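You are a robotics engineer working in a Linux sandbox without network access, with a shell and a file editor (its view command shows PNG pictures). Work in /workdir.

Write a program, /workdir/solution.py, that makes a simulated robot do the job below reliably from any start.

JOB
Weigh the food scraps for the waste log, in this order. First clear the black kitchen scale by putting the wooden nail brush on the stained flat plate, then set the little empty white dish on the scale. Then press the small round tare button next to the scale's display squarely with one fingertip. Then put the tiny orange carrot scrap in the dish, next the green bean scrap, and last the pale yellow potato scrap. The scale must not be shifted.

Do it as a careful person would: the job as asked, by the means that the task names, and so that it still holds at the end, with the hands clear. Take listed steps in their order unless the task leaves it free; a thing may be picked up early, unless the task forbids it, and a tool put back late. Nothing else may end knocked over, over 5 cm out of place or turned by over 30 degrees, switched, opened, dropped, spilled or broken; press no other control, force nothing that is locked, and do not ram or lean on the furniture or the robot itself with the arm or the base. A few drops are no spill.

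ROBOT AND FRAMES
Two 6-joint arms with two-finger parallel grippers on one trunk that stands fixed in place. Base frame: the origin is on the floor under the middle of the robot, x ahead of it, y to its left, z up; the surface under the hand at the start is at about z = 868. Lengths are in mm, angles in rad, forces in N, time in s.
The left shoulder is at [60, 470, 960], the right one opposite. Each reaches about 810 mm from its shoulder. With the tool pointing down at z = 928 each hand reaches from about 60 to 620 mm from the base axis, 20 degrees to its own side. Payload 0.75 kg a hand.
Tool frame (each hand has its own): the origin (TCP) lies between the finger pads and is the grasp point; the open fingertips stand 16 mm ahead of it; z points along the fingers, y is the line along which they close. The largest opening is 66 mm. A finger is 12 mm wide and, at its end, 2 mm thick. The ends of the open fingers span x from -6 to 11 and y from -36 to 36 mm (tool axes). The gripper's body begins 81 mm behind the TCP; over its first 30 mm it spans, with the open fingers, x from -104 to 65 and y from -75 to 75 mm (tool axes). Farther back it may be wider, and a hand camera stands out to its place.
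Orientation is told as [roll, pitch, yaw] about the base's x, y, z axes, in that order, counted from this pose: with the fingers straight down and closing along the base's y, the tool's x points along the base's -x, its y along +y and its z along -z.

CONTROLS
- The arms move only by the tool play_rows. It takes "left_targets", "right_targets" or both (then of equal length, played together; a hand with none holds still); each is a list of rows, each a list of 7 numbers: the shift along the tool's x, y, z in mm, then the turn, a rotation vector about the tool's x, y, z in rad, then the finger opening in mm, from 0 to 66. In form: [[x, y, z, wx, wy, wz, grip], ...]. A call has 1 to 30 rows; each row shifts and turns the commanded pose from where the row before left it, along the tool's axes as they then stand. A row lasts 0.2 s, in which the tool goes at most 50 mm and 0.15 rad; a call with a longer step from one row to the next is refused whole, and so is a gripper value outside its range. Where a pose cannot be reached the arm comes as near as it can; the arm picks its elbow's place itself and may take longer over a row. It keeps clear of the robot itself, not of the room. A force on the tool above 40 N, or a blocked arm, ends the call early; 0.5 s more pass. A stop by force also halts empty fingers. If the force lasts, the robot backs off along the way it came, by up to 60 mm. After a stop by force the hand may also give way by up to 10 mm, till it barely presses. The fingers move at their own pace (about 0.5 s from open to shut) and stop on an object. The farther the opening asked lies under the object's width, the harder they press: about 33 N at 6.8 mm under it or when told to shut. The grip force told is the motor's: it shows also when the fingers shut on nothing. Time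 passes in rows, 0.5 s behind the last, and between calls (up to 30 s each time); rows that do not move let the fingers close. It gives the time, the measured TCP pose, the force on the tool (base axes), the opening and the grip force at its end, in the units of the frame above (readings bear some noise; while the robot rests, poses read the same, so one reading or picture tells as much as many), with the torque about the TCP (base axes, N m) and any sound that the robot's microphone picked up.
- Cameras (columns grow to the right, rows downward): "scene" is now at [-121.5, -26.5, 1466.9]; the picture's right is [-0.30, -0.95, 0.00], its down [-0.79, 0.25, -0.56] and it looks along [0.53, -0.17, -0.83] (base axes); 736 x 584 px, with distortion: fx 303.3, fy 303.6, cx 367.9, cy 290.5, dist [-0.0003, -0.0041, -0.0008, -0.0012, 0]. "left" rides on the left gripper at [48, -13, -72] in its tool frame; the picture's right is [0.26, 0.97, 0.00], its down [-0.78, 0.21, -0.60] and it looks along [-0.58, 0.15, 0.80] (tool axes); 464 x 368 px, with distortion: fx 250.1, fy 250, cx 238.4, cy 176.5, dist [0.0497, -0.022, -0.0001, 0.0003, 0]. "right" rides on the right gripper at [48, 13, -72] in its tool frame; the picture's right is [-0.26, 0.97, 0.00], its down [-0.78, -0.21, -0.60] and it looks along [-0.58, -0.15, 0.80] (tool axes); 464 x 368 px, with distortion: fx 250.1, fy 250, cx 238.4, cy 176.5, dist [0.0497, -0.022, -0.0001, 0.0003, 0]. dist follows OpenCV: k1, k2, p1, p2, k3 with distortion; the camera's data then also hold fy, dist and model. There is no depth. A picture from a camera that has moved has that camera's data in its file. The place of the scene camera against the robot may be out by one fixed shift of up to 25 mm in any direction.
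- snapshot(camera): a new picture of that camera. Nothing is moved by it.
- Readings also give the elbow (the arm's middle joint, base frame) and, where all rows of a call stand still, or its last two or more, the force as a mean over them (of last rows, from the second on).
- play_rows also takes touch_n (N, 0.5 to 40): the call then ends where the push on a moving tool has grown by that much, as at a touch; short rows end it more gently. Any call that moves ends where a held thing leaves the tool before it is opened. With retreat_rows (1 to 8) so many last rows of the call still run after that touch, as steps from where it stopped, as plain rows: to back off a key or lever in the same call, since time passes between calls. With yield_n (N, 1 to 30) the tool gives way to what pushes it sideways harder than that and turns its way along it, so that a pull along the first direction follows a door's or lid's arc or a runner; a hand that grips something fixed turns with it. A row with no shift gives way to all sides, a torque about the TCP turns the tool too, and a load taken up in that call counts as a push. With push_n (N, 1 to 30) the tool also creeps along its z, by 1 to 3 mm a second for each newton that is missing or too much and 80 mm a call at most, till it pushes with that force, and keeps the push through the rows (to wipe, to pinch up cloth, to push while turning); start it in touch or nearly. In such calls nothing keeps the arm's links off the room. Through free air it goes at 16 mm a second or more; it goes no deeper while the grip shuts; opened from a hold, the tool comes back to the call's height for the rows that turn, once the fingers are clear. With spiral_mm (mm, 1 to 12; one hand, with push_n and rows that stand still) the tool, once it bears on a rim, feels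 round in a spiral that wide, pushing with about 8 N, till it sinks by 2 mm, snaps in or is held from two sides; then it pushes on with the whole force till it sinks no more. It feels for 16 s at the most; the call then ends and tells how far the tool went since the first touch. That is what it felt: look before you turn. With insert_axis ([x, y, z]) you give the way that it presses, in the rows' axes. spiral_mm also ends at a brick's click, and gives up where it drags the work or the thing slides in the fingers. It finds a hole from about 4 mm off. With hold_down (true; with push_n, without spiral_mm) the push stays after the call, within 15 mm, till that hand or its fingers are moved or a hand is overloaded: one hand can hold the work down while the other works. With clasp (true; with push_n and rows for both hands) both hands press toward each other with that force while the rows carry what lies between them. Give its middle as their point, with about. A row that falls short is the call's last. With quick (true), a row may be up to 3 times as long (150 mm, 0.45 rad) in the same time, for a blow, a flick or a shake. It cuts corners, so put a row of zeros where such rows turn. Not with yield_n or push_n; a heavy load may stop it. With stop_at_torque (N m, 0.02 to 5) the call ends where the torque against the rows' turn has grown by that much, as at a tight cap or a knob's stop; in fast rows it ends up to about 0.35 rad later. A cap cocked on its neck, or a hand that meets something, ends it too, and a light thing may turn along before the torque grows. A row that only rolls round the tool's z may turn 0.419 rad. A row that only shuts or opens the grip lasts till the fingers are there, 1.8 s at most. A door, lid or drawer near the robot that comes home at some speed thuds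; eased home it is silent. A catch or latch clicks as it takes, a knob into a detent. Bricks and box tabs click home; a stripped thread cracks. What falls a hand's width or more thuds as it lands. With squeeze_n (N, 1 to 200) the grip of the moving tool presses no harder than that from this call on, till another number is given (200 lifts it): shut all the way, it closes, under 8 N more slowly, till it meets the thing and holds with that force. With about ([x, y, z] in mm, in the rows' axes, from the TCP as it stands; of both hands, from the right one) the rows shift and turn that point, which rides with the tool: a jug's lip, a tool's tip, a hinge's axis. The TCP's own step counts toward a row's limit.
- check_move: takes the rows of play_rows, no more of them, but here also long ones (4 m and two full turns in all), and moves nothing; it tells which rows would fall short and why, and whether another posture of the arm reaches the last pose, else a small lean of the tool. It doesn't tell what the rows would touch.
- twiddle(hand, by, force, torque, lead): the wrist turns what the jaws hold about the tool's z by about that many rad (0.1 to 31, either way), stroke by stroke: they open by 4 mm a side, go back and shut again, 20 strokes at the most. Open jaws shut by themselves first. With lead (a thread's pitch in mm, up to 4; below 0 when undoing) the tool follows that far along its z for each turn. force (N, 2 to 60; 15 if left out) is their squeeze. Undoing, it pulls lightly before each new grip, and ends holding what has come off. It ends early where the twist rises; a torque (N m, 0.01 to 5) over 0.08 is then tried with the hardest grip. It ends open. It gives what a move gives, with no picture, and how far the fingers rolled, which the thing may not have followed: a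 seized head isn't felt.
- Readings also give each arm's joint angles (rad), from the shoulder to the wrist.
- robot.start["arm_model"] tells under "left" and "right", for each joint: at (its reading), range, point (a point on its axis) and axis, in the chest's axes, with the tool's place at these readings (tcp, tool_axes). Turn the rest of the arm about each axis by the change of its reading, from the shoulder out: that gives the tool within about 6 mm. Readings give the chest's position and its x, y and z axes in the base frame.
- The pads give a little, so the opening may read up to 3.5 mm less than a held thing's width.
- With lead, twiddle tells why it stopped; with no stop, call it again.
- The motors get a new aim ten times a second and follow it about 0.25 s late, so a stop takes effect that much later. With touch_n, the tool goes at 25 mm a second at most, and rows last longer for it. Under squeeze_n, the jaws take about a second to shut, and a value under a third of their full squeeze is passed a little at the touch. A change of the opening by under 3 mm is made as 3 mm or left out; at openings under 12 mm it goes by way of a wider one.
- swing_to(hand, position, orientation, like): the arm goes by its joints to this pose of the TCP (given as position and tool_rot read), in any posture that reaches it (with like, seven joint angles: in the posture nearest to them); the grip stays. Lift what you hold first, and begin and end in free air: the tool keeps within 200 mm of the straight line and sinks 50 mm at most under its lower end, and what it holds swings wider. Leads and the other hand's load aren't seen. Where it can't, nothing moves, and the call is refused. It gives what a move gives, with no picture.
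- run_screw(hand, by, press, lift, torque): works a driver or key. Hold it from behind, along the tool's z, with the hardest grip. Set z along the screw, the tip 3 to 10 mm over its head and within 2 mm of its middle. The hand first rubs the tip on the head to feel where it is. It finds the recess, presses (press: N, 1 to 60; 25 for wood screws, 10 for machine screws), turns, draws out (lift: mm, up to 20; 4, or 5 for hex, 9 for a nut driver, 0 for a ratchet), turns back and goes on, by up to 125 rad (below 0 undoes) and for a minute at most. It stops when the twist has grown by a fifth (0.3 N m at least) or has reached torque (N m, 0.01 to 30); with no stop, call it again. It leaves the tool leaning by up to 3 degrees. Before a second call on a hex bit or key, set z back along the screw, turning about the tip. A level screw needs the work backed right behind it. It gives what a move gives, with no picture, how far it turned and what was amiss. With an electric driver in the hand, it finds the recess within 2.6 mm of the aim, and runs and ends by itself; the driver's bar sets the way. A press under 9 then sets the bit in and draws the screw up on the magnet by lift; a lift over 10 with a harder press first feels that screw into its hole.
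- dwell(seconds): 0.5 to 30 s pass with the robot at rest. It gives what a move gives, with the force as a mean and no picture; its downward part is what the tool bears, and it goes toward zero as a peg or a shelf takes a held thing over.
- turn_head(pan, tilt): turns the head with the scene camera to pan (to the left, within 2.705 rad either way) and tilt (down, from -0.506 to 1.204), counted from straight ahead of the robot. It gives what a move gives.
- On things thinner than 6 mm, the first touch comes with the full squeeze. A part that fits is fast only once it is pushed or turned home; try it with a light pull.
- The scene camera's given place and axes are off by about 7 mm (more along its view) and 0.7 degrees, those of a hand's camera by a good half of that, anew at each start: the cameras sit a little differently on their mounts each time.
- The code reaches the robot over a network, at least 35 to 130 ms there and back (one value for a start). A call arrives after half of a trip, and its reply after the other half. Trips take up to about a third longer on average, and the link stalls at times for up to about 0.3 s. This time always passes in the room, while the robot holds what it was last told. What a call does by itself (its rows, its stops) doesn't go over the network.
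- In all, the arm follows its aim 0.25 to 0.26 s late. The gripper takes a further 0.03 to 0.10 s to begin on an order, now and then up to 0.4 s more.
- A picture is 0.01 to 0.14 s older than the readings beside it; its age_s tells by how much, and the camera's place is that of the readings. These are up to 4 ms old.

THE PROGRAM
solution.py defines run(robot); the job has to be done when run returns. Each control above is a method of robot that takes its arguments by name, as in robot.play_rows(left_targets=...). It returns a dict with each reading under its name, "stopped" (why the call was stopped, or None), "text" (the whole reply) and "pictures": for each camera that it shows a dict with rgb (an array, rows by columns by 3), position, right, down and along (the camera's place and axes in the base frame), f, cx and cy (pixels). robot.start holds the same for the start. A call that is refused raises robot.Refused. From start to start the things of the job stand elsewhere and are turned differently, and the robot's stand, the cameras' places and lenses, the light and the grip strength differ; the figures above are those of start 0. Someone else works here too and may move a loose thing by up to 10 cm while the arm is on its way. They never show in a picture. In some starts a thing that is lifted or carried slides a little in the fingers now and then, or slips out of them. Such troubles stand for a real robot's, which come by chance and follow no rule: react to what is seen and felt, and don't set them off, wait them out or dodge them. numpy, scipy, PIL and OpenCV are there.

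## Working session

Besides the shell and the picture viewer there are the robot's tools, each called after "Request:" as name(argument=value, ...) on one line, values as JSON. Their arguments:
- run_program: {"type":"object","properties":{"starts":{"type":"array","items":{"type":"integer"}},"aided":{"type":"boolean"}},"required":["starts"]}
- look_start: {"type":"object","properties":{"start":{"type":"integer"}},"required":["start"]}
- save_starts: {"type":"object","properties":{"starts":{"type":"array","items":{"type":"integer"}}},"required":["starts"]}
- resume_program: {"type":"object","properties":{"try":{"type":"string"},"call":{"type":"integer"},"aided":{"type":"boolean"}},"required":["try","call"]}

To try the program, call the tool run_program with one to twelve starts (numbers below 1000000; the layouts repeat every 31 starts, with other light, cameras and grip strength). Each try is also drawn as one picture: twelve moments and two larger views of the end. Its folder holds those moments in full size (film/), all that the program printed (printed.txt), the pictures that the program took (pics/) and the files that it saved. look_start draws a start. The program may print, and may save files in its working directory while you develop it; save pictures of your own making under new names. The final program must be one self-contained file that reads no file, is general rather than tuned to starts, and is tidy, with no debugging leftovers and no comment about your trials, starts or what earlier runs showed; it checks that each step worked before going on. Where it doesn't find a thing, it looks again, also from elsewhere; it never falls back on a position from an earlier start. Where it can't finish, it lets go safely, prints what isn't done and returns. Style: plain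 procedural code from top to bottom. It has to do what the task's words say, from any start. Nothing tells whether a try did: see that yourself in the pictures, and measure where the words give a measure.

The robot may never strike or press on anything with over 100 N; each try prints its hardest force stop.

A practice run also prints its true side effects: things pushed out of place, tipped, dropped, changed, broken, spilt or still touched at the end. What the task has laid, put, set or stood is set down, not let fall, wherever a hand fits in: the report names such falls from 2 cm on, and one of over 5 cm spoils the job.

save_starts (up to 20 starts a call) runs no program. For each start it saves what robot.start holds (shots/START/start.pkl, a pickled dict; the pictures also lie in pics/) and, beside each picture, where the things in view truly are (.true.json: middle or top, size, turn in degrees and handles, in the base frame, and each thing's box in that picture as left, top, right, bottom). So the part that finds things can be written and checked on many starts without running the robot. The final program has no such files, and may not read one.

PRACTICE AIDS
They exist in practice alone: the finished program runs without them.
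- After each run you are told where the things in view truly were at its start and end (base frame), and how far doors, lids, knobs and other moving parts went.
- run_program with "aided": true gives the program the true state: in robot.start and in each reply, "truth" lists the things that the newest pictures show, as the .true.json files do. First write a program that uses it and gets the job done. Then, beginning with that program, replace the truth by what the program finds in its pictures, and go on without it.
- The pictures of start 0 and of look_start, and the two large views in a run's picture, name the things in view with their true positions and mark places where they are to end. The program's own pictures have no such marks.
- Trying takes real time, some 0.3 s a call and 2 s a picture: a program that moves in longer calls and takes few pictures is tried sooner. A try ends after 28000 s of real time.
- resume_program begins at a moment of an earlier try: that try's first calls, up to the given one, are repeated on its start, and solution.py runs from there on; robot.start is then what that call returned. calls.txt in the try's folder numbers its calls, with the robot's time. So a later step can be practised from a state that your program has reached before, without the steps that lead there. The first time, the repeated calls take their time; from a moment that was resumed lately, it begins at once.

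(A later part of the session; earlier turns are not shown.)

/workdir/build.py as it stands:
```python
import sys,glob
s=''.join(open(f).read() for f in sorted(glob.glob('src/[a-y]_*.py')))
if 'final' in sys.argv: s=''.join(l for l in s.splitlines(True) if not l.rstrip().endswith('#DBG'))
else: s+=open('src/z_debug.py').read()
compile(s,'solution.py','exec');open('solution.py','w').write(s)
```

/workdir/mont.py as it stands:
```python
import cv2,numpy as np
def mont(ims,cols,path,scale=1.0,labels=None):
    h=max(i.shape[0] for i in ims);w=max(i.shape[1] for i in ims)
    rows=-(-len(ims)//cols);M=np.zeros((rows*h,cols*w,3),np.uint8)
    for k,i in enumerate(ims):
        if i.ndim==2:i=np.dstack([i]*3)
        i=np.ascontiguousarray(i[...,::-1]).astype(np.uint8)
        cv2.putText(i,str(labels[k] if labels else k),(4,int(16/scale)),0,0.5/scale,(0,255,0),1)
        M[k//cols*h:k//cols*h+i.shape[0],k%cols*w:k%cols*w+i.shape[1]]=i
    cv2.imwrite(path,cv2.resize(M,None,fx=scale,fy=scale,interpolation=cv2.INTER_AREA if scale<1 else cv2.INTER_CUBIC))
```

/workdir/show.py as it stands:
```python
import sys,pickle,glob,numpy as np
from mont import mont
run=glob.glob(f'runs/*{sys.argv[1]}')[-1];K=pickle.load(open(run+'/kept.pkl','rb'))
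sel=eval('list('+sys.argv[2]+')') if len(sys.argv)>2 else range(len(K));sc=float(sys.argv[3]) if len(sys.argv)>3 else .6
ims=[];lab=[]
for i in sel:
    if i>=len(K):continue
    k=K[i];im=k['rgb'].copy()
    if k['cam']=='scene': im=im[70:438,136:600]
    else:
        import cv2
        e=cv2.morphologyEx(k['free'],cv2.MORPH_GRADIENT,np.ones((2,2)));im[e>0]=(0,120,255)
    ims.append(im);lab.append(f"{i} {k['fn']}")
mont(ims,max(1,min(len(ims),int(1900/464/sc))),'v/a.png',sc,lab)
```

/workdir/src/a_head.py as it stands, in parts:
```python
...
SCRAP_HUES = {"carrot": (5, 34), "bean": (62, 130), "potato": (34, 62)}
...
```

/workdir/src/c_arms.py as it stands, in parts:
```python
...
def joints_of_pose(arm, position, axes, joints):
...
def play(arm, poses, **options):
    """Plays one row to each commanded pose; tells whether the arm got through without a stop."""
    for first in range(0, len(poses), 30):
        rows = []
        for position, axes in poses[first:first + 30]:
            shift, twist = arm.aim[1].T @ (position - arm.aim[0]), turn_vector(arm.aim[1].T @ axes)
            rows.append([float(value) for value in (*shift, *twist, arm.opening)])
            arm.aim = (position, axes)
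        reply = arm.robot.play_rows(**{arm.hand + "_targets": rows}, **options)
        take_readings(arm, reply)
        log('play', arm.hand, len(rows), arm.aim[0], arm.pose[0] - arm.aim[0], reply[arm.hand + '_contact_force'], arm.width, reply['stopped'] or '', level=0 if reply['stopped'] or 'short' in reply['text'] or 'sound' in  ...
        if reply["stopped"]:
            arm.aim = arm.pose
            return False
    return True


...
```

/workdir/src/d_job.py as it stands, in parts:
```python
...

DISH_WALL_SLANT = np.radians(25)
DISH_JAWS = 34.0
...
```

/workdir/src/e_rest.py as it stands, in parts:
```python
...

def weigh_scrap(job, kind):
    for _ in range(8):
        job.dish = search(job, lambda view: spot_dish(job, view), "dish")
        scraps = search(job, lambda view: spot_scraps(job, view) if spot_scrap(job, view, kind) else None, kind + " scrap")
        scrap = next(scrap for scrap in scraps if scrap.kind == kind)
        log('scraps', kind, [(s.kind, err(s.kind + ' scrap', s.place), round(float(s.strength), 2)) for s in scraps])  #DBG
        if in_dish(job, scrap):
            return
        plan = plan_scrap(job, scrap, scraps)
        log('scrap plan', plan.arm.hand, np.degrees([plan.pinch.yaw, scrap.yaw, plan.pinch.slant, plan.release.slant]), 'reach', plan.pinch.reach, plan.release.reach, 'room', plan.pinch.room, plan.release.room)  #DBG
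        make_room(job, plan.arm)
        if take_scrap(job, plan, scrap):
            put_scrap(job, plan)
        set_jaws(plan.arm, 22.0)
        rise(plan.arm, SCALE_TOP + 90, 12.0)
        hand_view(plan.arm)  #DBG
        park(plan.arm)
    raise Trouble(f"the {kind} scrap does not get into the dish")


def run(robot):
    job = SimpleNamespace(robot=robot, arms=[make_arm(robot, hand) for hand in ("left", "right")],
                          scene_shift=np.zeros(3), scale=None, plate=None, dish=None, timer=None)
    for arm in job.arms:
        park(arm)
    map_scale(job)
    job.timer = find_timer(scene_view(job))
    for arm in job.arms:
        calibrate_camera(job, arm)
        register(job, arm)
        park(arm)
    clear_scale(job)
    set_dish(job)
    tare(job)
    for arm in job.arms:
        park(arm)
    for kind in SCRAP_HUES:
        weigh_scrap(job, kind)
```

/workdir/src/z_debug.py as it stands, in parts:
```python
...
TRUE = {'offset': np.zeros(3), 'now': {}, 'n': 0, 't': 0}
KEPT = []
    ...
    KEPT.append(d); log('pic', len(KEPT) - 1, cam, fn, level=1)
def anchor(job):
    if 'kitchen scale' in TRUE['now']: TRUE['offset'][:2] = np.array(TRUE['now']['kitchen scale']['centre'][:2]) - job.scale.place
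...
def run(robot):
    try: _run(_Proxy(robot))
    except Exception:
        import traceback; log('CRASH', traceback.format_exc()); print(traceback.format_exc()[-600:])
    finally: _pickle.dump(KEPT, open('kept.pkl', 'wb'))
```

```bash
cd /workdir && grep -E '^0 ' runs/008_start3/log.txt | cut -c3-230; echo; grep -E '^0 ' runs/008_start26/log.txt | cut -c3-230 | head -80; python3 show.py 008_start3 "range(17,60)" 0.6
```

```text
#4 9s scale [335.1  31.9] 0.37 -2.05 0.83 
#7 14s mount left 1.00 [ 1.1  2.  -1.2] [-0.3  0.2 -0.4] 
#9 17s adopt left q 1.00 share 0.79 lean [-2.4  0.5  0. ] shift [ 4.3 -3.6  3.1] vs truth [-0.7  3.5  3.1] dyaw 0.78 
#12 26s mount right 1.00 [-1.9  0.3 -2.2] [ 0.3 -0.1  0.3] 
#14 29s adopt right q 0.96 share 0.84 lean [ 2.4 -1.6  0. ] shift [ 1.2 -6.1  6.3] vs truth [-3.9  1.   6.3] dyaw -0.38 
#17 34s plate e[1.1 4.9] brush e[5.8 0.5] 
#17 34s brush plan left [-90.6  40. ] 14 1.32 
#20 41s brush seen (e[-4.4 -3.5] 89.46 0.64) 
#23 45s brush seen (e[-4.2 -4.6] 89.75 0.51) 
#26 49s brush grip 35.20 
#38 63s touch left [634.4  67.2 910.6] steps [ 1.6  1.8  2.4  0.4 -0.1] push [5.8 5.7 6.2 6.1 6.8 8.4] 
#46 75s plate e[0.9 5. ] brush e[2.6 1.5] 
#47 75s dish e[-3.1 -2.5] 868.00 
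#47 75s dish plan left -41.31 179.87 
#50 81s dish seen (e[-0.  -0.2] 0.56) 
#50 81s adopt left q 0.98 share 0.56 lean [-2.1  0.4  0. ] shift [ 4.3 -3.6 -1.4] vs truth [-0.7  3.5 -1.4] dyaw -0.01 
#56 90s dish seen None 
#61 99s dish e[-4. -4.] 868.00 
#61 99s dish plan left -30.15 178.10 
#64 105s dish seen (e[-0.2  2.4] 0.58) 
#64 105s adopt left q 0.98 share 0.58 lean [-2.5  0.6  0. ] shift [ 4.3 -3.6 -1.4] vs truth [-0.7  3.5 -1.4] dyaw -0.01 
#69 112s dish seen (e[-1.5  2.1] 0.39) 
#69 112s adopt left q 0.95 share 0.39 lean [-2.2  0.7  0. ] shift [ 4.3 -3.6 -1.1] vs truth [-0.7  3.5 -1.1] dyaw 4.62 
#76 121s dish grip 10.10 
#78 124s dish held ([-1.6 -5.8] [ 1.7 -1.9  0. ] -0.40 0.12 0.65) 8.50 [323.0, 322.0, 913.0] tilt 7 z [886.0, 939.0] 
#80 130s dish held None 8.50 [352.0, 47.0, 912.0] tilt 8 z [886.0, 938.0] 
#94 142s touch left [318.2  86.8 914.5] steps [0.3 0.8 0.5 1.4 0.4 2.1 1.3 1.  1.  0.5 0.2 0.1] push [ 4.6  8.2  8.9  9.8  9.6 10.2  9.9 10.2 10.4 11.7 12.2 13.5 15.6] 
#96 142s dish held None 8.80 [355.0, 44.0, 901.0] tilt 0 z [886.0, 916.0] 
#101 152s dish e[1.1 1.1] 886.00 
#105 160s button score 0.94 
#105 160s button e[ 1.2 -2.1] 
#107 162s button score 0.93 
#107 162s button e[ 1.6 -2.1] 
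#114 168s play right 1 [252.5 -55.5 892.1] [1.4 2.1 8.1] [2.6, 5.1, 7.4] 65.90  heard: click
#117 170s touch right [255.3 -59.3 905.6] steps [ 1.   2.8  1.4  0.9  1.2  0.7  0.2 -0. ] push [ 6.7  6.9  6.1  6.2  7.4  7.4  9.7 10.9 10.3] 
#118 171s pressed [ 1.  -0.1  0.4] 14.00 
#119 171s button now 2.00 
#124 179s text 28.50 
#128 186s scraps carrot [('carrot', 'e[ 6.5 -1.1]', 0.56), ('bean', 'e[ 4.6 -0.3]', 0.4), ('potato', 'e[ 7.2 -1.9]', 0.35)] 
#128 186s scrap plan right [  9.1 179.1   0.   20. ] reach 92.14 22.43 room 27.31 10.95 
#132 194s scrap seen 22 (e[-0.8 -1.4] (17.19 11.10) 25.65 0.68 True) 
#132 194s off -7.85 0.46 69.77 
#135 198s scrap seen 10 (e[-0.5 -2.1] (17.83 11.03) 24.38 0.66 True) 
#135 198s off 0.79 -0.87 21.77 
#141 203s touch right [ 411.2 -191.5  889.2] steps [ 2.   1.4  1.2  0.1 -0. ] push [ 6.1  5.8  6.5  8.  12.8 14.7] 
#141 203s z fix -5.15 6.27 
#143 204s scrap seen 8 (e[-2.7 -2.1] (17.11 10.50) 24.16 0.64 True) 
#143 204s off -3.08 1.50 0.00 
#165 225s touch right [ 408.5 -190.2  883.8] steps [ 0.4  0.6  0.1  0.3  0.6  0.2  1.5  0.9  0.8  0.3  0.9  0.2  0.5  1.3 -0.  -0. ] push [-2.1  0.2  2.   2.6  2.9  2.9  3.7  3.9  2.7  4.2  3.4  5.8  6.   6.9  8.8 11.1 15.1] 
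#165 225s z fix 0.33 1.12 
#167 226s scrap seen 8 (e[-2.8 -2. ] (17.23 10.44) 24.13 0.63 True) 
#167 226s off -0.59 -0.18 0.02 
#168 229s pinch 10.30 
#182 245s touch right [362.1  40.5 909. ] steps [0.4 1.1 2.1 2.3 2.2 0.9 0.1 0.1] push [ 5.8  7.1  6.8  6.4  6.4  6.2  8.7  9.9 14.1] 
#183 246s release at -2.94 
#191 257s scraps carrot [('carrot', 'e[ 3.7 -0. ]', 0.59), ('bean', 'e[ 4.7 -0.5]', 0.39), ('potato', 'e[ 7.2 -1.9]', 0.35)] 
#193 257s scraps bean [('carrot', 'e[ 3.7 -0. ]', 0.59), ('bean', 'e[ 4.6 -0.3]', 0.4), ('potato', 'e[ 7.2 -1.9]', 0.35)] 
#193 257s scrap plan right [-20.3 155.1   0.   20. ] reach 89.94 38.21 room 15.60 5.15 
#197 267s scrap seen 22 (e[-0.7 -1.8] (16.02 9.25) 79.25 0.48 True) 
#197 267s off -4.54 -3.05 70.72 
#199 269s scrap seen 10 (e[-0.9 -2.2] (16.32 9.59) 79.51 0.47 True) 
#199 269s off 0.12 -0.26 22.94 
#209 277s touch right [ 323.2 -107.   883.3] steps [ 2.5  1.   2.   1.2  1.7  1.2  0.9  0.1 -0. ] push [ 6.4  7.   6.   6.8  5.8  6.6  6.4 10.  12.7 12.7] 
#209 277s z fix 0.75 1.45 
#211 278s scrap seen 8 (e[-0.9 -2.7] (16.78 9.63) 79.48 0.45 True) 
#211 278s off -0.64 -0.00 0.10 
#212 281s pinch 9.50 
#225 297s touch right [352.4  24.1 909.7] steps [ 1.9  1.6  2.9  1.   1.9 -0.  -0. ] push [ 7.4  7.1  7.   5.1  6.4  7.1  8.3 13.2] 
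#226 298s release at -2.18 
#258 346s CRASH Traceback (most recent call last):

#4 8s scale [394.6 191.5] -0.28 18.79 0.85 
#7 13s mount left 1.00 [-1.3  3.3  4. ] [-0.3 -0.2 -0.1] 
#9 16s adopt left q 1.00 share 0.64 lean [2.2 0.1 0. ] shift [ 16.4 -20.9   0.7] vs truth [ 1.8 -3.3  0.7] dyaw 1.86 
#12 25s mount right 1.00 [-1.5  2.9  6.1] [-0.2 -0.1 -0.4] 
#16 30s adopt right q 0.90 share 0.62 lean [-1.7  0.3  0. ] shift [ 20.1 -26.3   3.3] vs truth [ 5.5 -8.8  3.3] dyaw 0.40 
#19 36s plate e[4.8 0.9] brush e[8.6 1.6] 
#19 36s brush plan left [-89.7  20. ] 4 14.67 
#22 43s brush seen None 
#27 52s plate e[5.  0.9] brush e[8.3 2.3] 
#27 52s brush plan left [-83.2  20. ] 4 14.53 
#30 59s brush seen (e[ 3.3 -8.1] 99.21 0.83) 
#32 61s brush seen (e[ 3.8 -7.2] 100.18 1.42) 
#35 65s brush grip 35.00 
#52 83s touch left [648.3 229.  900.8] steps [ 2.2  0.4  2.   1.2 -0.1  1.6  1.6  1.4  0.5 -0. ] push [1.3 2.2 3.4 3.1 2.4 1.9 3.6 3.5 4.  5.6 5.5] 
#60 93s plate e[4.5 0.9] brush e[ 6.4 -1.6] 
#61 93s dish e[-4.5 -4.2] 868.00 
#61 93s dish plan left -13.88 265.70 
#64 100s dish seen (e[0.3 1.3] 0.58) 
#64 100s adopt left q 1.00 share 0.58 lean [ 2.9 -0.7  0. ] shift [ 16.4 -20.9   0.1] vs truth [ 1.8 -3.3  0.1] dyaw -0.03 
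#67 105s dish seen (e[2.5 1.4] 0.40) 
#67 105s adopt left q 1.00 share 0.40 lean [ 2.8 -0.5  0. ] shift [ 16.4 -20.9   0.3] vs truth [ 1.8 -3.3  0.3] dyaw 0.17 
#72 112s dish grip 9.10 
#74 115s dish held ([ 1.5 -0.3] [ 0.9 -2.5  0. ] -1.10 0.12 0.65) 8.40 [398.0, 391.0, 916.0] tilt 6 z [894.0, 939.0] 
#76 119s dish held ([-5.9 -2. ] [ 3.7 -2.3  0. ] -3.53 0.14 0.72) 8.40 [395.0, 210.0, 916.0] tilt 4 z [895.0, 936.0] 
#83 125s touch left [362.7 229.9 915.9] steps [ 1.4  0.6  2.   0.3 -0. ] push [ 4.3  9.   8.   8.9 12.1 14.4] 
#85 126s dish held ([-1.4  1.1] [4.5 0.3 0. ] 1.59 0.19 1.00) 8.40 [400.0, 210.0, 901.0] tilt 0 z [886.0, 916.0] 
#90 136s dish e[-2.2  0. ] 886.00 
#94 144s button score 0.90 
#94 144s button e[ 1.3 -0.4] 
#96 146s button score 0.88 
#96 146s button e[1.3 0. ] 
#107 157s play left 1 [292.9 124.3 898.7] [ 1.8 -1.7  6.9] [0.5, -1.3, 8.5] 66.00  heard: click
#109 159s touch left [311.4 101.4 905.3] steps [2.  1.  1.1 1.2 0.8 0.5 0.1] push [ 5.7  5.6  6.7  5.9  7.   8.5 10.8 14.3] 
#110 160s pressed [-1.7 -1.1  0.3] 20.20 
#111 160s button now 2.00 
#116 167s text 28.50 
#120 173s scraps carrot [('carrot', 'e[5.4 0.1]', 0.46), ('bean', 'e[ 5.7 -2.6]', 0.3), ('potato', 'e[ 6.4 -0.8]', 0.29)] 
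#120 173s scrap plan left [-93.7 125.8   0.    0. ] reach 62.68 115.68 room 10.92 13.00 
#124 182s scrap seen 22 (e[ 1.7 -4.5] (17.56 11.18) 25.87 0.69 True) 
#124 182s off 3.10 -4.51 73.68 
#130 190s scrap seen 10 (e[ 1.6 -5. ] (17.91 11.33) 25.02 0.68 True) 
#130 190s off 0.23 -2.38 25.09 
#140 201s touch left [397.7  70.6 898.5] steps [-0.2  0.2 -0.2  0.4  0.7] push [-2.8 -3.6 -1.8 -0.2  1.   1.4] 
#140 201s z fix -14.35 0.29 
#142 202s scrap seen 8 (e[0.4 1. ] (15.38 9.74) 24.69 0.67 True) 
#142 202s off -8.66 -4.55 0.24 
#170 228s touch left [392.8  81.5 873.5] steps [ 0.4  0.8  0.4  0.8 -0.   1.5  0.3  1.5  0.2  0.5  0.4  1.1  1.3  0.2  0.5  1.1  1.1  0.1  1.3  1.3  0.1  0.4] push [-0.4 -0.7 -0.7 -0.1 -0.1  0.1  1.2  0.7  1.6  1.5  2.   2.1  2.
#170 228s z fix 10.62 -14.06 
#172 228s scrap seen 8 (e[ 1.5 -3.4] (17.61 11.03) 24.65 0.64 True) 
#172 228s off 5.60 2.23 -0.49 
#182 239s touch left [396.1  74.1 891.7] steps [-0.4 -0.3 -0.1 -0.1  0.9] push [-8.4 -6.7 -1.6  0.2 -0.7  0.8] 
#182 239s z fix -7.61 -3.43 
#184 240s scrap seen 8 (e[0.6 0.4] (16.03 10.03) 24.62 0.66 True) 
#184 240s off -4.46 -2.44 0.24 
#201 255s touch left [393.7  80.  883.6] steps [ 0.5 -0.   0.5  0.9 -0.   1.   0.1  0.7  0.7  1.2  0.5  0.6  1.4  0.2  0.1] push [-0.1  0.   0.3 -0.2  0.8  1.4  1.2  1.2  1.5  2.1  2.7  2.7  1.9  2.9  2.2  3.4] 
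#201 255s z fix 0.59 -11.04 
#209 267s scraps carrot [('carrot', 'e[5.4 0.1]', 0.46), ('bean', 'e[ 5.7 -2.6]', 0.3), ('potato', 'e[ 6.4 -0.8]', 0.29)] 
#209 267s scrap plan left [-93.7 125.8   0.    0. ] reach 59.10 111.25 room 10.92 13.00 
#213 277s scrap seen 22 (e[ 1.6 -1.1] (16.25 10.38) 25.87 0.69 True) 
#213 277s off 0.86 -2.42 67.64 
#217 282s scrap seen 10 (e[ 0.9 -0.8] (16.15 10.39) 25.35 0.69 True) 
#217 282s off -0.76 -0.20 21.74 
#232 296s touch left [391.8  79.6 884.6] steps [ 1.1  0.9  0.5  0.8 -0.   1.4  0.5  1.4  0.2  0.1] push [-1.2 -0.8  0.4  0.  -0.1 -0.1 -0.1  1.4  0.5  1.5  1.9] 
#232 296s z fix -0.56 -10.45 
#234 297s scrap seen 8 (e[0.3 0.7] (16.03 10.04) 24.55 0.65 True) 
#234 297s off 0.15 1.76 -0.36 
#235 300s pinch 0.00 
#243 311s scraps carrot [('carrot', 'e[5.4 0.1]', 0.46), ('bean', 'e[ 5.7 -2.6]', 0.3), ('potato', 'e[ 6.4 -0.8]', 0.29)] 
#243 311s scrap plan left [-93.7 125.8   0.    0. ] reach 58.90 111.06 room 10.92 13.00 
#247 321s scrap seen 22 (e[ 2.  -1.2] (16.22 10.40) 25.86 0.69 True) 
#247 321s off 2.46 -1.79 68.68 
#250 325s scrap seen 10 (e[ 0.8 -0.5] (16.11 10.29) 25.50 0.69 True) 
#250 325s off -0.99 -1.24 20.98 
#259 335s touch left [396.   77.2 892.6] steps [-0.4 -0.2 -0.   1.6 -0.   0.4] push [-3.6 -1.3  1.5  0.6  1.2  1.4  2.6] 
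#259 335s z fix -8.50 -11.01 
#261 335s scrap seen 8 (e[0.2 4.2] (14.58 9.17) 24.75 0.67 True) 
#261 335s off -5.73 -2.88 0.14 
#269 344s touch left [395.3  82.  894.3] steps [-1.1 -0.3 -0.4 -0.  -0. ] push [-6.9 -7.  -3.9  0.3  0.4  1.9] 
#269 344s z fix -10.14 -19.52 
#271 344s scrap seen 8 (e[-0.2  8.9] (13.26 8.37) 25.14 0.68 True) 
```

View /workdir/v/a.png

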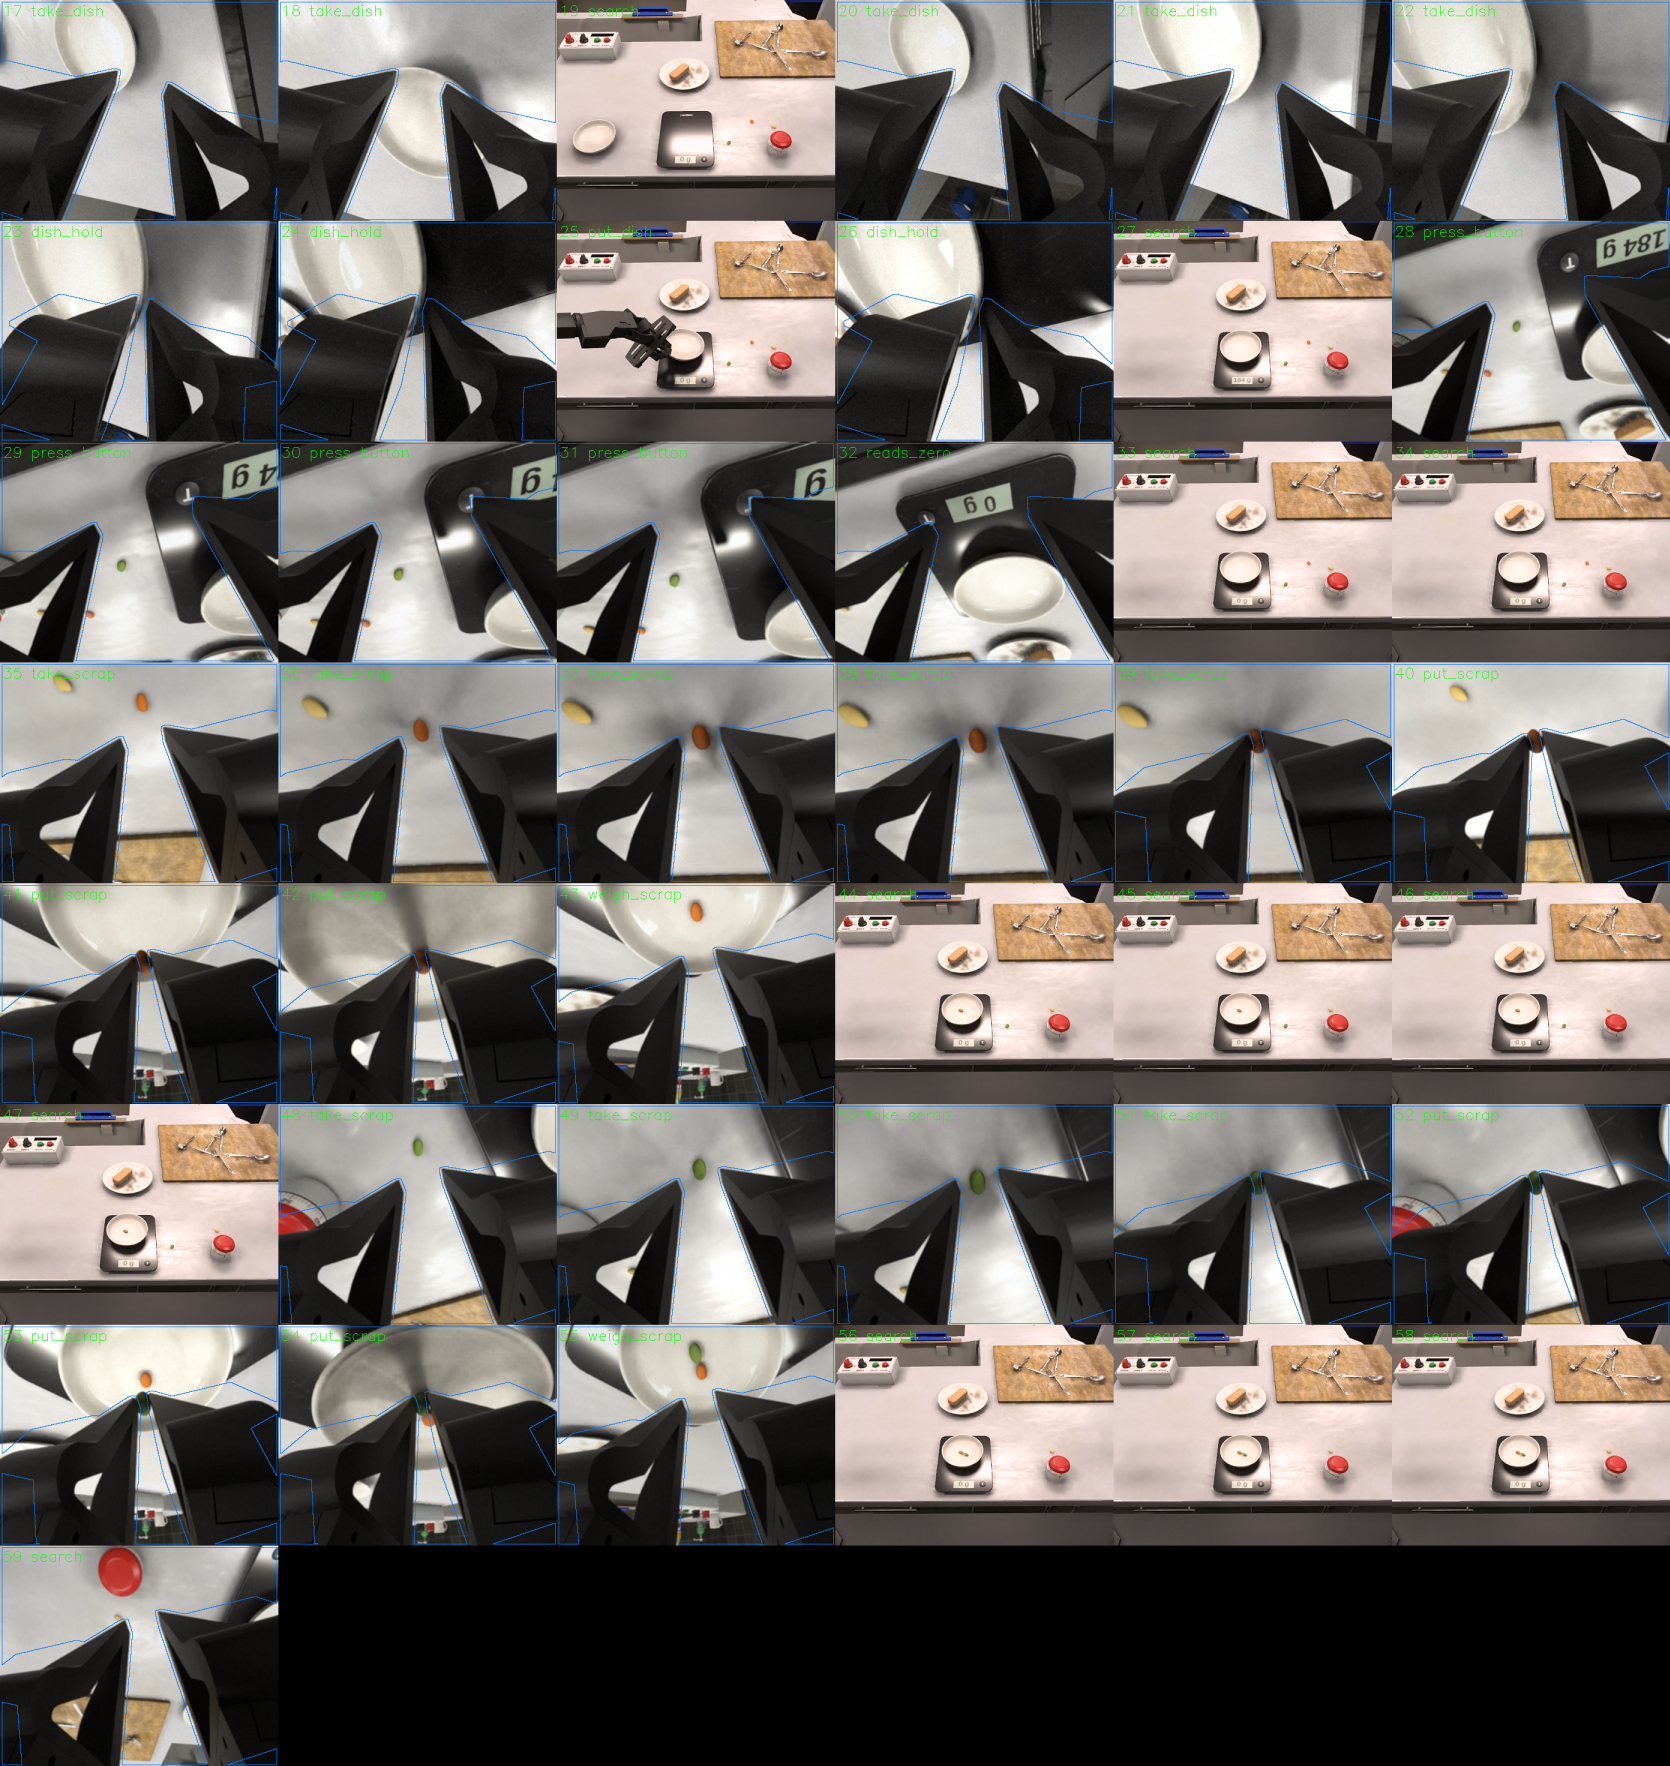

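```bash
cd /workdir && awk '{n=substr($2,2)+0} n>=121 && n<=203' runs/008_start26/log.txt | cut -c3-150; sed -n '/^0 #12[89]/,/^0 #183/p' runs/008_start3/log.txt | cut -c3-150 | head -50
```

```text
#121 175s play left 3 [ 262.1  517.9 1120.3] [ 0.1 -1.  -1.7] [-3.9, -2.1, -6.6] 28.10  
#122 180s play left 24 [381.4  99.  975.2] [1.1 0.5 1.2] [-13.7, 16.4, -5.9] 28.10  
#122 180s moved left [397.7  80.1 978. ] err [ 1.2 -1.4 -1.3] [0.4 0.1 0.2] tries 1 
#123 182s play left 3 [381.4 101.7 960.4] [ 1.  -2.6 -3. ] [6.7, -8.7, 4.4] 28.10  
#123 182s moved left [397.7  80.1 954. ] err [ 1.1 -1.8  3.7] [-0.1 -0.3 -0.7] tries 1 
#124 182s pic 36 left take_scrap 
#124 182s scrap seen 22 (e[ 1.7 -4.5] (17.56 11.18) 25.87 0.69 True) 
#124 182s off 3.10 -4.51 73.68 
#125 185s play left 11 [375.1  96.9 898.3] [ 2.5 -0.9  4.8] [0.7, -0.2, 4.6] 28.10  
#126 186s play left 4 [377.2  97.6 910.1] [ 0.5 -1.  -8. ] [11.9, -12.0, 1.9] 28.10  
#127 187s play left 3 [377.2  97.4 913.6] [  0.   -0.6 -12.8] [7.1, -9.1, -1.3] 28.10  
#128 188s play left 4 [380.4  94.  926.3] [ -1.4  -0.2 -18.1] [0.7, -1.5, -8.2] 28.10  
#129 190s play left 3 [380.3  97.5 923.6] [ -0.4  -1.6 -14.8] [14.3, -17.0, -0.8] 28.10  
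#129 190s moved left [394.1  75.4 906. ] err [ 2.2 -0.4  3.1] [-0.1 -0.3 -0.1] tries 5 
#130 190s pic 37 left take_scrap 
#130 190s scrap seen 10 (e[ 1.6 -5. ] (17.91 11.33) 25.02 0.68 True) 
#130 190s off 0.23 -2.38 25.09 
#131 192s play left 8 [373.6  98.  882.5] [ 2.9 -1.2  5.4] [1.0, -1.5, 5.6] 28.10  
#132 194s play left 6 [378.4  92.6 905.4] [  0.3   1.8 -10.9] [-5.0, 5.3, -5.4] 28.10  
#133 195s play left 3 [378.1  95.6 903.9] [ 0.3 -0.9 -9.7] [11.6, -13.8, 0.3] 28.10  
#134 196s play left 3 [377.   96.9 903.4] [  0.2  -0.7 -13.6] [13.3, -15.2, -0.9] 28.10  
#135 197s play left 4 [380.5  93.  915.2] [ -1.7   0.4 -16.1] [9.9, -11.8, -2.8] 28.10  
#135 197s moved left [393.9  75.  894. ] err [ 1.3 -2.4  5.4] [-0.4  0.1  0.1] tries 5 
#136 198s play left 1 [380.5  93.  913.7] [ -1.6   0.4 -14.4] [4.9, -5.4, -3.6] 28.10  
#137 199s play left 1 [380.5  93.  912.2] [ -1.   -0.2 -13.1] [7.9, -9.5, -1.8] 28.10  
#138 200s play left 1 [380.5  93.  910.7] [  0.3  -0.8 -11.4] [11.4, -14.0, -0.2] 28.10  
#139 200s play left 1 [380.5  93.  909.2] [  0.4  -0.9 -10.3] [12.9, -13.5, 1.0] 28.10  
#140 201s play left 1 [380.5  93.  907.7] [ 0.8 -1.5 -9.5] [10.9, -12.9, 1.4] 28.10  
#140 201s touch left [397.7  70.6 898.5] steps [-0.2  0.2 -0.2  0.4  0.7] push [-2.8 -3.6 -1.8 -0.2  1.   1.4] 
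#140 201s z fix -14.35 0.29 
#141 202s play left 1 [380.5  93.  913.7] [ -0.2  -0.1 -15.3] [1.5, -2.1, -6.6] 28.10  
#142 202s pic 38 left take_scrap 
#142 202s scrap seen 8 (e[0.4 1. ] (15.38 9.74) 24.69 0.67 True) 
#142 202s off -8.66 -4.55 0.24 
#143 204s play left 6 [382.6  90.6 930.5] [ -1.    0.8 -19.7] [-0.6, -0.9, -9.4] 28.10  
#143 204s moved left [396.7  72.  896. ] err [ 1.3 -1.5  0.7] [ 0.1  0.2 -0.1] tries 1 
#144 205s play left 4 [378.8 102.2 925.2] [ -1.1  -2.2 -14.1] [14.3, -17.1, -0.4] 28.10  
#145 207s play left 6 [375.7 105.9 895.7] [ 0.4 -2.8  3.5] [-5.1, 5.1, 1.3] 28.10  
#146 209s play left 6 [376.8  98.5 917.6] [  0.    1.5 -12.4] [0.9, -0.2, -3.1] 28.10  
#147 210s play left 3 [376.6 101.9 917.4] [  0.6  -1.5 -12.2] [11.9, -15.2, 0.0] 28.10  
#148 211s play left 3 [375.6 103.4 918.2] [ -0.2  -1.3 -15.3] [14.3, -16.4, -0.4] 28.10  
#148 211s moved left [392.7  81.  892. ] err [-0.9  0.3 -3.2] [0.3 0.2 0. ] tries 5 
#149 212s play left 1 [375.6 103.4 916.7] [ -0.3  -1.2 -14.2] [13.5, -16.5, -0.7] 28.10  
#150 213s play left 1 [375.6 103.4 915.2] [ -0.3  -1.  -13.5] [14.0, -16.1, -0.7] 28.10  
#151 213s play left 1 [375.6 103.4 913.7] [ -0.2  -0.9 -12.4] [13.9, -15.4, -0.1] 28.10  
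#152 214s play left 1 [375.6 103.4 912.2] [  0.1  -1.1 -11.7] [12.2, -15.3, -0.1] 28.10  
#153 215s play left 1 [375.6 103.4 910.7] [  0.3  -1.3 -10.2] [11.8, -14.3, 0.1] 28.10  
#154 216s play left 1 [375.6 103.4 909.2] [ -0.1  -1.  -10.2] [12.0, -13.6, 1.2] 28.10  
#155 216s play left 1 [375.6 103.4 907.7] [ 0.1 -1.1 -9. ] [10.1, -12.6, 0.7] 28.10  
#156 217s play left 1 [375.6 103.4 906.2] [-0.4 -0.9 -9. ] [10.5, -12.9, 1.6] 28.10  
#157 218s play left 1 [375.6 103.4 904.7] [-0.2 -1.1 -7.7] [10.4, -12.5, 1.5] 28.10  
#158 219s play left 1 [375.6 103.4 903.2] [ 0.3 -1.  -6.7] [9.0, -11.0, 2.0] 28.10  
#159 219s play left 1 [375.6 103.4 901.7] [ 0.4 -1.2 -5.6] [8.5, -11.3, 2.1] 28.10  
#160 220s play left 1 [375.6 103.4 900.2] [ 0.5 -1.2 -5.2] [6.8, -9.5, 2.1] 28.10  
#161 221s play left 1 [375.6 103.4 898.7] [ 0.2 -0.7 -5. ] [8.1, -9.5, 1.4] 28.10  
#162 222s play left 1 [375.6 103.4 897.2] [ 0.4 -0.9 -3.7] [7.8, -8.4, 1.9] 28.10  
#163 222s play left 1 [375.6 103.4 895.7] [ 0.6 -1.4 -2.7] [7.7, -8.4, 3.7] 28.10  
#164 223s play left 1 [375.6 103.4 894.2] [ 0.5 -1.  -2.3] [4.4, -5.7, 2.8] 28.10  
#165 224s play left 1 [375.6 103.4 892.7] [ 0.3 -0.8 -1.9] [5.8, -7.5, 2.8] 28.10  
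#166 225s play left 1 [375.6 103.4 891.2] [ 0.6 -1.1 -0.5] [5.7, -6.1, 3.3] 28.10  
#167 225s play left 1 [375.6 103.4 889.7] [ 0.5 -1.  -0.3] [4.8, -6.1, 4.2] 28.10  
#168 226s play left 1 [375.6 103.4 888.2] [ 0.4 -0.6 -0.1] [4.3, -5.5, 3.9] 28.10  
#169 227s play left 1 [375.6 103.4 886.7] [ 0.6 -0.8  1.3] [2.3, -1.8, 4.4] 28.10  
#170 228s play left 1 [375.6 103.4 885.2] [ 0.8 -1.   2.4] [4.3, -4.4, 5.1] 28.10  
#170 228s touch left [392.8  81.5 873.5] steps [ 0.4  0.8  0.4  0.8 -0.   1.5  0.3  1.5  0.2  0.5  0.4  1.1  1.3  0.2  0.5  1.1  1.1  0.1  1.3  1.3 
#170 228s z fix 10.62 -14.06 
#171 228s play left 1 [375.6 103.4 891.2] [-0.  -0.2 -4.1] [-0.5, 1.1, -2.1] 28.10  
#172 228s pic 39 left take_scrap 
#172 228s scrap seen 8 (e[ 1.5 -3.4] (17.61 11.03) 24.65 0.64 True) 
#172 228s off 5.60 2.23 -0.49 
#173 230s play left 6 [377.  101.9 911. ] [ -1.9   1.6 -16.1] [-1.7, 1.1, -7.3] 28.10  
#173 230s moved left [392.   82.3 896. ] err [-0.5  0.3 -4.5] [0.7 0.6 0.3] tries 1 
#174 232s play left 5 [378.   96.2 892.8] [1.  0.8 1.1] [-10.8, 13.3, -1.8] 28.10  
#175 233s play left 4 [375.9  96.7 902.2] [ 1.2  0.3 -8.2] [9.3, -10.1, 0.0] 28.10  
#176 234s play left 3 [377.3  98.1 903.6] [ -0.8  -0.4 -12.2] [12.8, -14.3, -0.2] 28.10  
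#177 236s play left 4 [380.5  95.3 912.2] [ -2.5   1.3 -17.1] [-2.0, 1.5, -8.4] 28.10  
#177 236s moved left [393.9  76.6 892. ] err [ 0.5 -0.9 -0.3] [ 0.1 -0.   0. ] tries 4 
#178 236s play left 1 [380.5  95.3 910.7] [ -2.3   1.2 -15.2] [-1.5, -0.8, -6.7] 28.10  
#179 237s play left 1 [380.5  95.3 909.2] [ -2.2   1.2 -13.4] [5.6, -6.8, -1.6] 28.10  
#180 238s play left 1 [380.5  95.3 907.7] [ -1.2   0.4 -11.8] [10.5, -13.9, 0.2] 28.10  
#181 239s play left 1 [380.5  95.3 906.2] [ -1.    0.2 -10.2] [8.0, -10.3, -0.7] 28.10  
#182 239s play left 1 [380.5  95.3 904.7] [-0.8 -0.3 -9.6] [11.3, -12.5, 0.8] 28.10  
#182 239s touch left [396.1  74.1 891.7] steps [-0.4 -0.3 -0.1 -0.1  0.9] push [-8.4 -6.7 -1.6  0.2 -0.7  0.8] 
#182 239s z fix -7.61 -3.43 
#183 240s play left 1 [380.5  95.3 910.7] [ -1.8   1.3 -15.4] [-1.3, 0.2, -7.0] 28.10  
#184 240s pic 40 left take_scrap 
#184 240s scrap seen 8 (e[0.6 0.4] (16.03 10.03) 24.62 0.66 True) 
#184 240s off -4.46 -2.44 0.24 
#185 242s play left 5 [381.2  94.5 924.3] [ -2.5   1.8 -19.1] [-0.2, -0.1, -9.0] 28.10  
#185 242s moved left [395.1  75.7 896. ] err [ 0.  -0.3 -1.8] [0.2 0.2 0.2] tries 1 
#186 243s play left 4 [377.2 101.4 918.1] [ -1.3   0.2 -15.1] [14.3, -17.1, -0.1] 28.10  
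#186 243s moved left [393.   80.4 892. ] err [-0.6  0.4 -0. ] [0.1 0.2 0.1] tries 1 
#187 244s play left 1 [377.2 101.4 916.6] [ -1.4   0.4 -14.1] [11.4, -12.8, 0.0] 28.10  
#188 245s play left 1 [377.2 101.4 915.1] [ -1.    0.3 -12.6] [13.9, -14.9, 0.3] 28.10  
#189 245s play left 1 [377.2 101.4 913.6] [ -1.    0.3 -11.6] [12.5, -14.9, -0.2] 28.10  
#190 246s play left 1 [377.2 101.4 912.1] [ -0.6  -0.1 -11. ] [11.6, -13.5, 0.8] 28.10  
#191 247s play left 1 [377.2 101.4 910.6] [-0.5 -0.1 -9.5] [9.7, -11.1, 1.4] 28.10  
#192 248s play left 1 [377.2 101.4 909.1] [-0.6 -0.2 -9. ] [11.2, -12.7, 1.2] 28.10  
#193 248s play left 1 [377.2 101.4 907.6] [-0.5 -0.4 -7.6] [8.5, -10.0, 1.2] 28.10  
#194 249s play left 1 [377.2 101.4 906.1] [-0.4 -0.3 -6.8] [9.5, -12.7, 1.5] 28.10  
#195 250s play left 1 [377.2 101.4 904.6] [-0.2 -0.3 -6. ] [9.6, -10.6, 2.1] 28.10  
#196 251s play left 1 [377.2 101.4 903.1] [-0.3 -0.2 -5.7] [9.6, -11.0, 2.7] 28.10  
#197 252s play left 1 [377.2 101.4 901.6] [-0.3 -0.2 -4.7] [8.8, -9.4, 2.7] 28.10  
#198 252s play left 1 [377.2 101.4 900.1] [-0.3 -0.5 -3.8] [8.3, -8.9, 1.9] 28.10  
#199 253s play left 1 [377.2 101.4 898.6] [-0.1 -0.2 -3.7] [7.8, -8.1, 2.9] 28.10  
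#200 254s play left 1 [377.2 101.4 897.1] [-0.2 -0.2 -2.4] [6.2, -8.3, 2.2] 28.10  
#201 255s play left 1 [377.2 101.4 895.6] [ 0.1 -0.5 -1. ] [5.0, -6.7, 3.4] 28.10  
#201 255s touch left [393.7  80.  883.6] steps [ 0.5 -0.   0.5  0.9 -0.   1.   0.1  0.7  0.7  1.2  0.5  0.6  1.4  0.2  0.1] push [-0.1  0.   0.3 -0.
#201 255s z fix 0.59 -11.04 
#202 255s play left 1 [377.2 101.4 901.6] [-0.2 -0.1 -7.1] [3.9, -4.4, -2.6] 28.10  
#203 257s play left 3 [377.2 101.4 901.6] [-0.4  0.3 -7. ] [-0.5, 1.7, -2.5] 22.10  
#128 186s scraps carrot [('carrot', 'e[ 6.5 -1.1]', 0.56), ('bean', 'e[ 4.6 -0.3]', 0.4), ('potato', 'e[ 7.2 -1.9]', 0.35)] 
#128 186s scrap plan right [  9.1 179.1   0.   20. ] reach 92.14 22.43 room 27.31 10.95 
#129 188s play right 3 [ 262.  -518.6 1120.6] [-0.5 -1.2 -1.7] [-6.3, -0.5, -8.3] 27.90  
#130 193s play right 18 [ 416.9 -182.2  969.6] [ 0.9 -1.8  2.1] [-16.2, -14.0, -6.0] 27.90  
#130 193s moved right [ 417.  -189.6  978. ] err [ 2.  -0.4 -0. ] [-0.1  0.2  0.2] tries 1 
#131 194s play right 4 [ 414.4 -184.3  940.7] [1.9 1.2 6.8] [3.2, 2.4, 7.0] 27.90  
#131 194s moved right [ 417.  -189.6  954. ] err [ 0.5  0.5 -0.2] [0.  0.1 0.1] tries 1 
#132 194s pic 35 right take_scrap 
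#132 194s scrap seen 22 (e[-0.8 -1.4] (17.19 11.10) 25.65 0.68 True) 
#132 194s off -7.85 0.46 69.77 
#133 197s play right 9 [ 406.4 -185.2  892.8] [1.7 1.8 8. ] [2.6, 3.5, 7.4] 27.90  
#134 198s play right 3 [ 406.8 -185.7  891.8] [1.1 1.9 7.7] [3.6, 2.7, 6.3] 27.90  
#134 198s moved right [ 409.7 -190.   906. ] err [-0.6  0.1 -0.2] [0.  0.3 0.2] tries 2 
#135 198s pic 36 right take_scrap 
#135 198s scrap seen 10 (e[-0.5 -2.1] (17.83 11.03) 24.38 0.66 True) 
#135 198s off 0.79 -0.87 21.77 
#136 199s play right 4 [ 409.1 -188.5  880. ] [0.5 3.4 7.6] [3.1, 2.4, 6.1] 27.90  
#136 199s moved right [ 410.  -190.6  894. ] err [ 0.8 -0.6 -0.1] [-0.1 -0.2 -0.2] tries 1 
#137 200s play right 1 [ 409.1 -188.5  878.5] [1.  3.3 7.1] [4.0, 3.3, 5.8] 27.90  
#138 201s play right 1 [ 409.1 -188.5  877. ] [0.8 3.  7.2] [3.0, 3.2, 6.5] 27.90  
#139 202s play right 1 [ 409.1 -188.5  875.5] [0.7 2.9 7.5] [1.5, 0.7, 8.0] 27.90  
#140 202s play right 1 [ 409.1 -188.5  874. ] [0.8 3.  8.9] [2.6, 2.8, 12.8] 27.80  
#141 203s play right 1 [ 409.1 -188.5  872.5] [ 0.9  3.1 10.4] [2.7, 0.9, 14.7] 27.70  
#141 203s touch right [ 411.2 -191.5  889.2] steps [ 2.   1.4  1.2  0.1 -0. ] push [ 6.1  5.8  6.5  8.  12.8 14.7] 
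#141 203s z fix -5.15 6.27 
#142 204s play right 1 [ 409.1 -188.5  878.5] [0.8 3.  4.4] [-1.5, -2.4, 3.7] 27.90  
#143 204s pic 37 right take_scrap 
#143 204s scrap seen 8 (e[-2.7 -2.1] (17.11 10.50) 24.16 0.64 True) 
#143 204s off -3.08 1.50 0.00 
#144 206s play right 8 [ 413.6 -184.8  905.8] [ -3.1  -1.5 -15.2] [-2.5, -0.8, -10.9] 27.90  
#144 206s moved right [ 411.1 -191.6  896. ] err [ 0.6 -0.8 -4.3] [-0.6  0.6  0.5] tries 1 
#145 208s play right 4 [ 406.  -183.1  903.3] [  0.8  -0.9 -10.6] [16.2, 13.5, -1.9] 27.90  
#146 209s play right 5 [ 404.  -185.7  883.2] [0.8 1.2 5.3] [-4.4, -4.7, 1.5] 27.90  
#147 210s play right 4 [ 409.2 -185.2  888.7] [-2.9 -0.3  1.2] [-10.0, -7.7, -0.1] 27.90  
#148 212s play right 4 [ 410.5 -181.6  901.8] [ -2.   -1.6 -10.5] [5.7, 3.9, -2.0] 27.90  
#149 213s play right 4 [ 405.4 -185.8  897.8] [ 2.   1.7 -6.5] [12.1, 9.7, -2.1] 27.90  
#149 213s moved right [ 407.8 -190.6  892. ] err [0.8 0.4 0.4] [-0.   0.1  0.5] tries 5 
#150 214s play right 1 [ 405.4 -185.8  896.3] [ 1.2  1.1 -5.4] [12.4, 10.3, 0.2] 27.90  
#151 215s play right 1 [ 405.4 -185.8  894.8] [ 0.7  0.6 -4.5] [11.6, 10.8, 2.0] 27.90  
#152 215s play right 1 [ 405.4 -185.8  893.3] [ 0.8  0.6 -3.1] [9.4, 9.6, 2.6] 27.90  
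#153 216s play right 1 [ 405.4 -185.8  891.8] [ 1.5  1.1 -1.9] [10.2, 9.2, 2.9] 27.90  
#154 217s play right 1 [ 405.4 -185.8  890.3] [ 1.5  1.3 -1. ] [9.4, 7.9, 2.9] 27.90  
#155 218s play right 1 [ 405.4 -185.8  888.8] [1.6 1.4 0.3] [9.0, 7.7, 3.7] 27.90  
#156 218s play right 1 [ 405.4 -185.8  887.3] [1.5 1.2 0.3] [8.6, 8.3, 3.9] 27.90  
#157 219s play right 1 [ 405.4 -185.8  885.8] [1.3 1.  0.9] [8.4, 7.0, 2.7] 27.90  
#158 220s play right 1 [ 405.4 -185.8  884.3] [1.5 1.  1.6] [7.4, 7.6, 4.2] 27.90  
#159 221s play right 1 [ 405.4 -185.8  882.8] [1.5 1.  2.8] [8.0, 6.7, 3.4] 27.90  
#160 221s play right 1 [ 405.4 -185.8  881.3] [1.5 1.4 3.4] [6.8, 5.0, 5.8] 27.90  
#161 222s play right 1 [ 405.4 -185.8  879.8] [1.6 1.5 4.7] [4.9, 3.5, 6.0] 27.90  
#162 223s play right 1 [ 405.4 -185.8  878.3] [2.4 1.9 5.7] [4.3, 4.3, 6.9] 27.90  
```

```bash
cd /workdir && python3 - <<'E'
def sub(f,a,b,c=1):
    s=open(f).read(); assert a in s,(f,a); open(f,'w').write(s.replace(a,b,c))
sub('src/c_arms.py',"""        if reply["stopped"]:
""","""        record(arm, poses[first:first + 30], reply)  #DBG
        if reply["stopped"]:
""")
sub('src/z_debug.py',"def anchor(job):","""REC = []
def record(arm, poses, reply):
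    q = joints_of_pose(arm, *arm.pose, arm.joints)
    REC.append(dict(hand=arm.hand, n=TRUE['n'], rows=len(poses), q=q, cmd=joints_of_pose(arm, *arm.aim, q), read=arm.joints, pose=arm.pose, aim=arm.aim,
                    force=reply[arm.hand + '_contact_force'], stopped=reply['stopped'], fn=[_sys._getframe(k).f_code.co_name for k in (2, 3, 4)], width=arm.width, opening=arm.opening))
def anchor(job):""")
sub('src/z_debug.py',"finally: _pickle.dump(KEPT, open('kept.pkl', 'wb'))","finally: _pickle.dump(KEPT, open('kept.pkl', 'wb')); _pickle.dump(REC, open('rec.pkl', 'wb'))")
sub('src/z_debug.py',"print(traceback.format_exc()[-600:])","print(traceback.format_exc()[-200:])")
sub('src/d_job.py','DISH_WALL_SLANT = np.radians(25)','DISH_WALL_SLANT = np.radians(31)')
sub('src/e_rest.py',"""    for kind in SCRAP_HUES:
        weigh_scrap(job, kind)""","""    for kind in ['carrot']:
        weigh_scrap(job, kind)""")
sub('src/e_rest.py',"""def weigh_scrap(job, kind):
    for _ in range(8):""","""def weigh_scrap(job, kind):
    for _ in range(2):""")
E
python3 build.py
```

```text
(no output)
```

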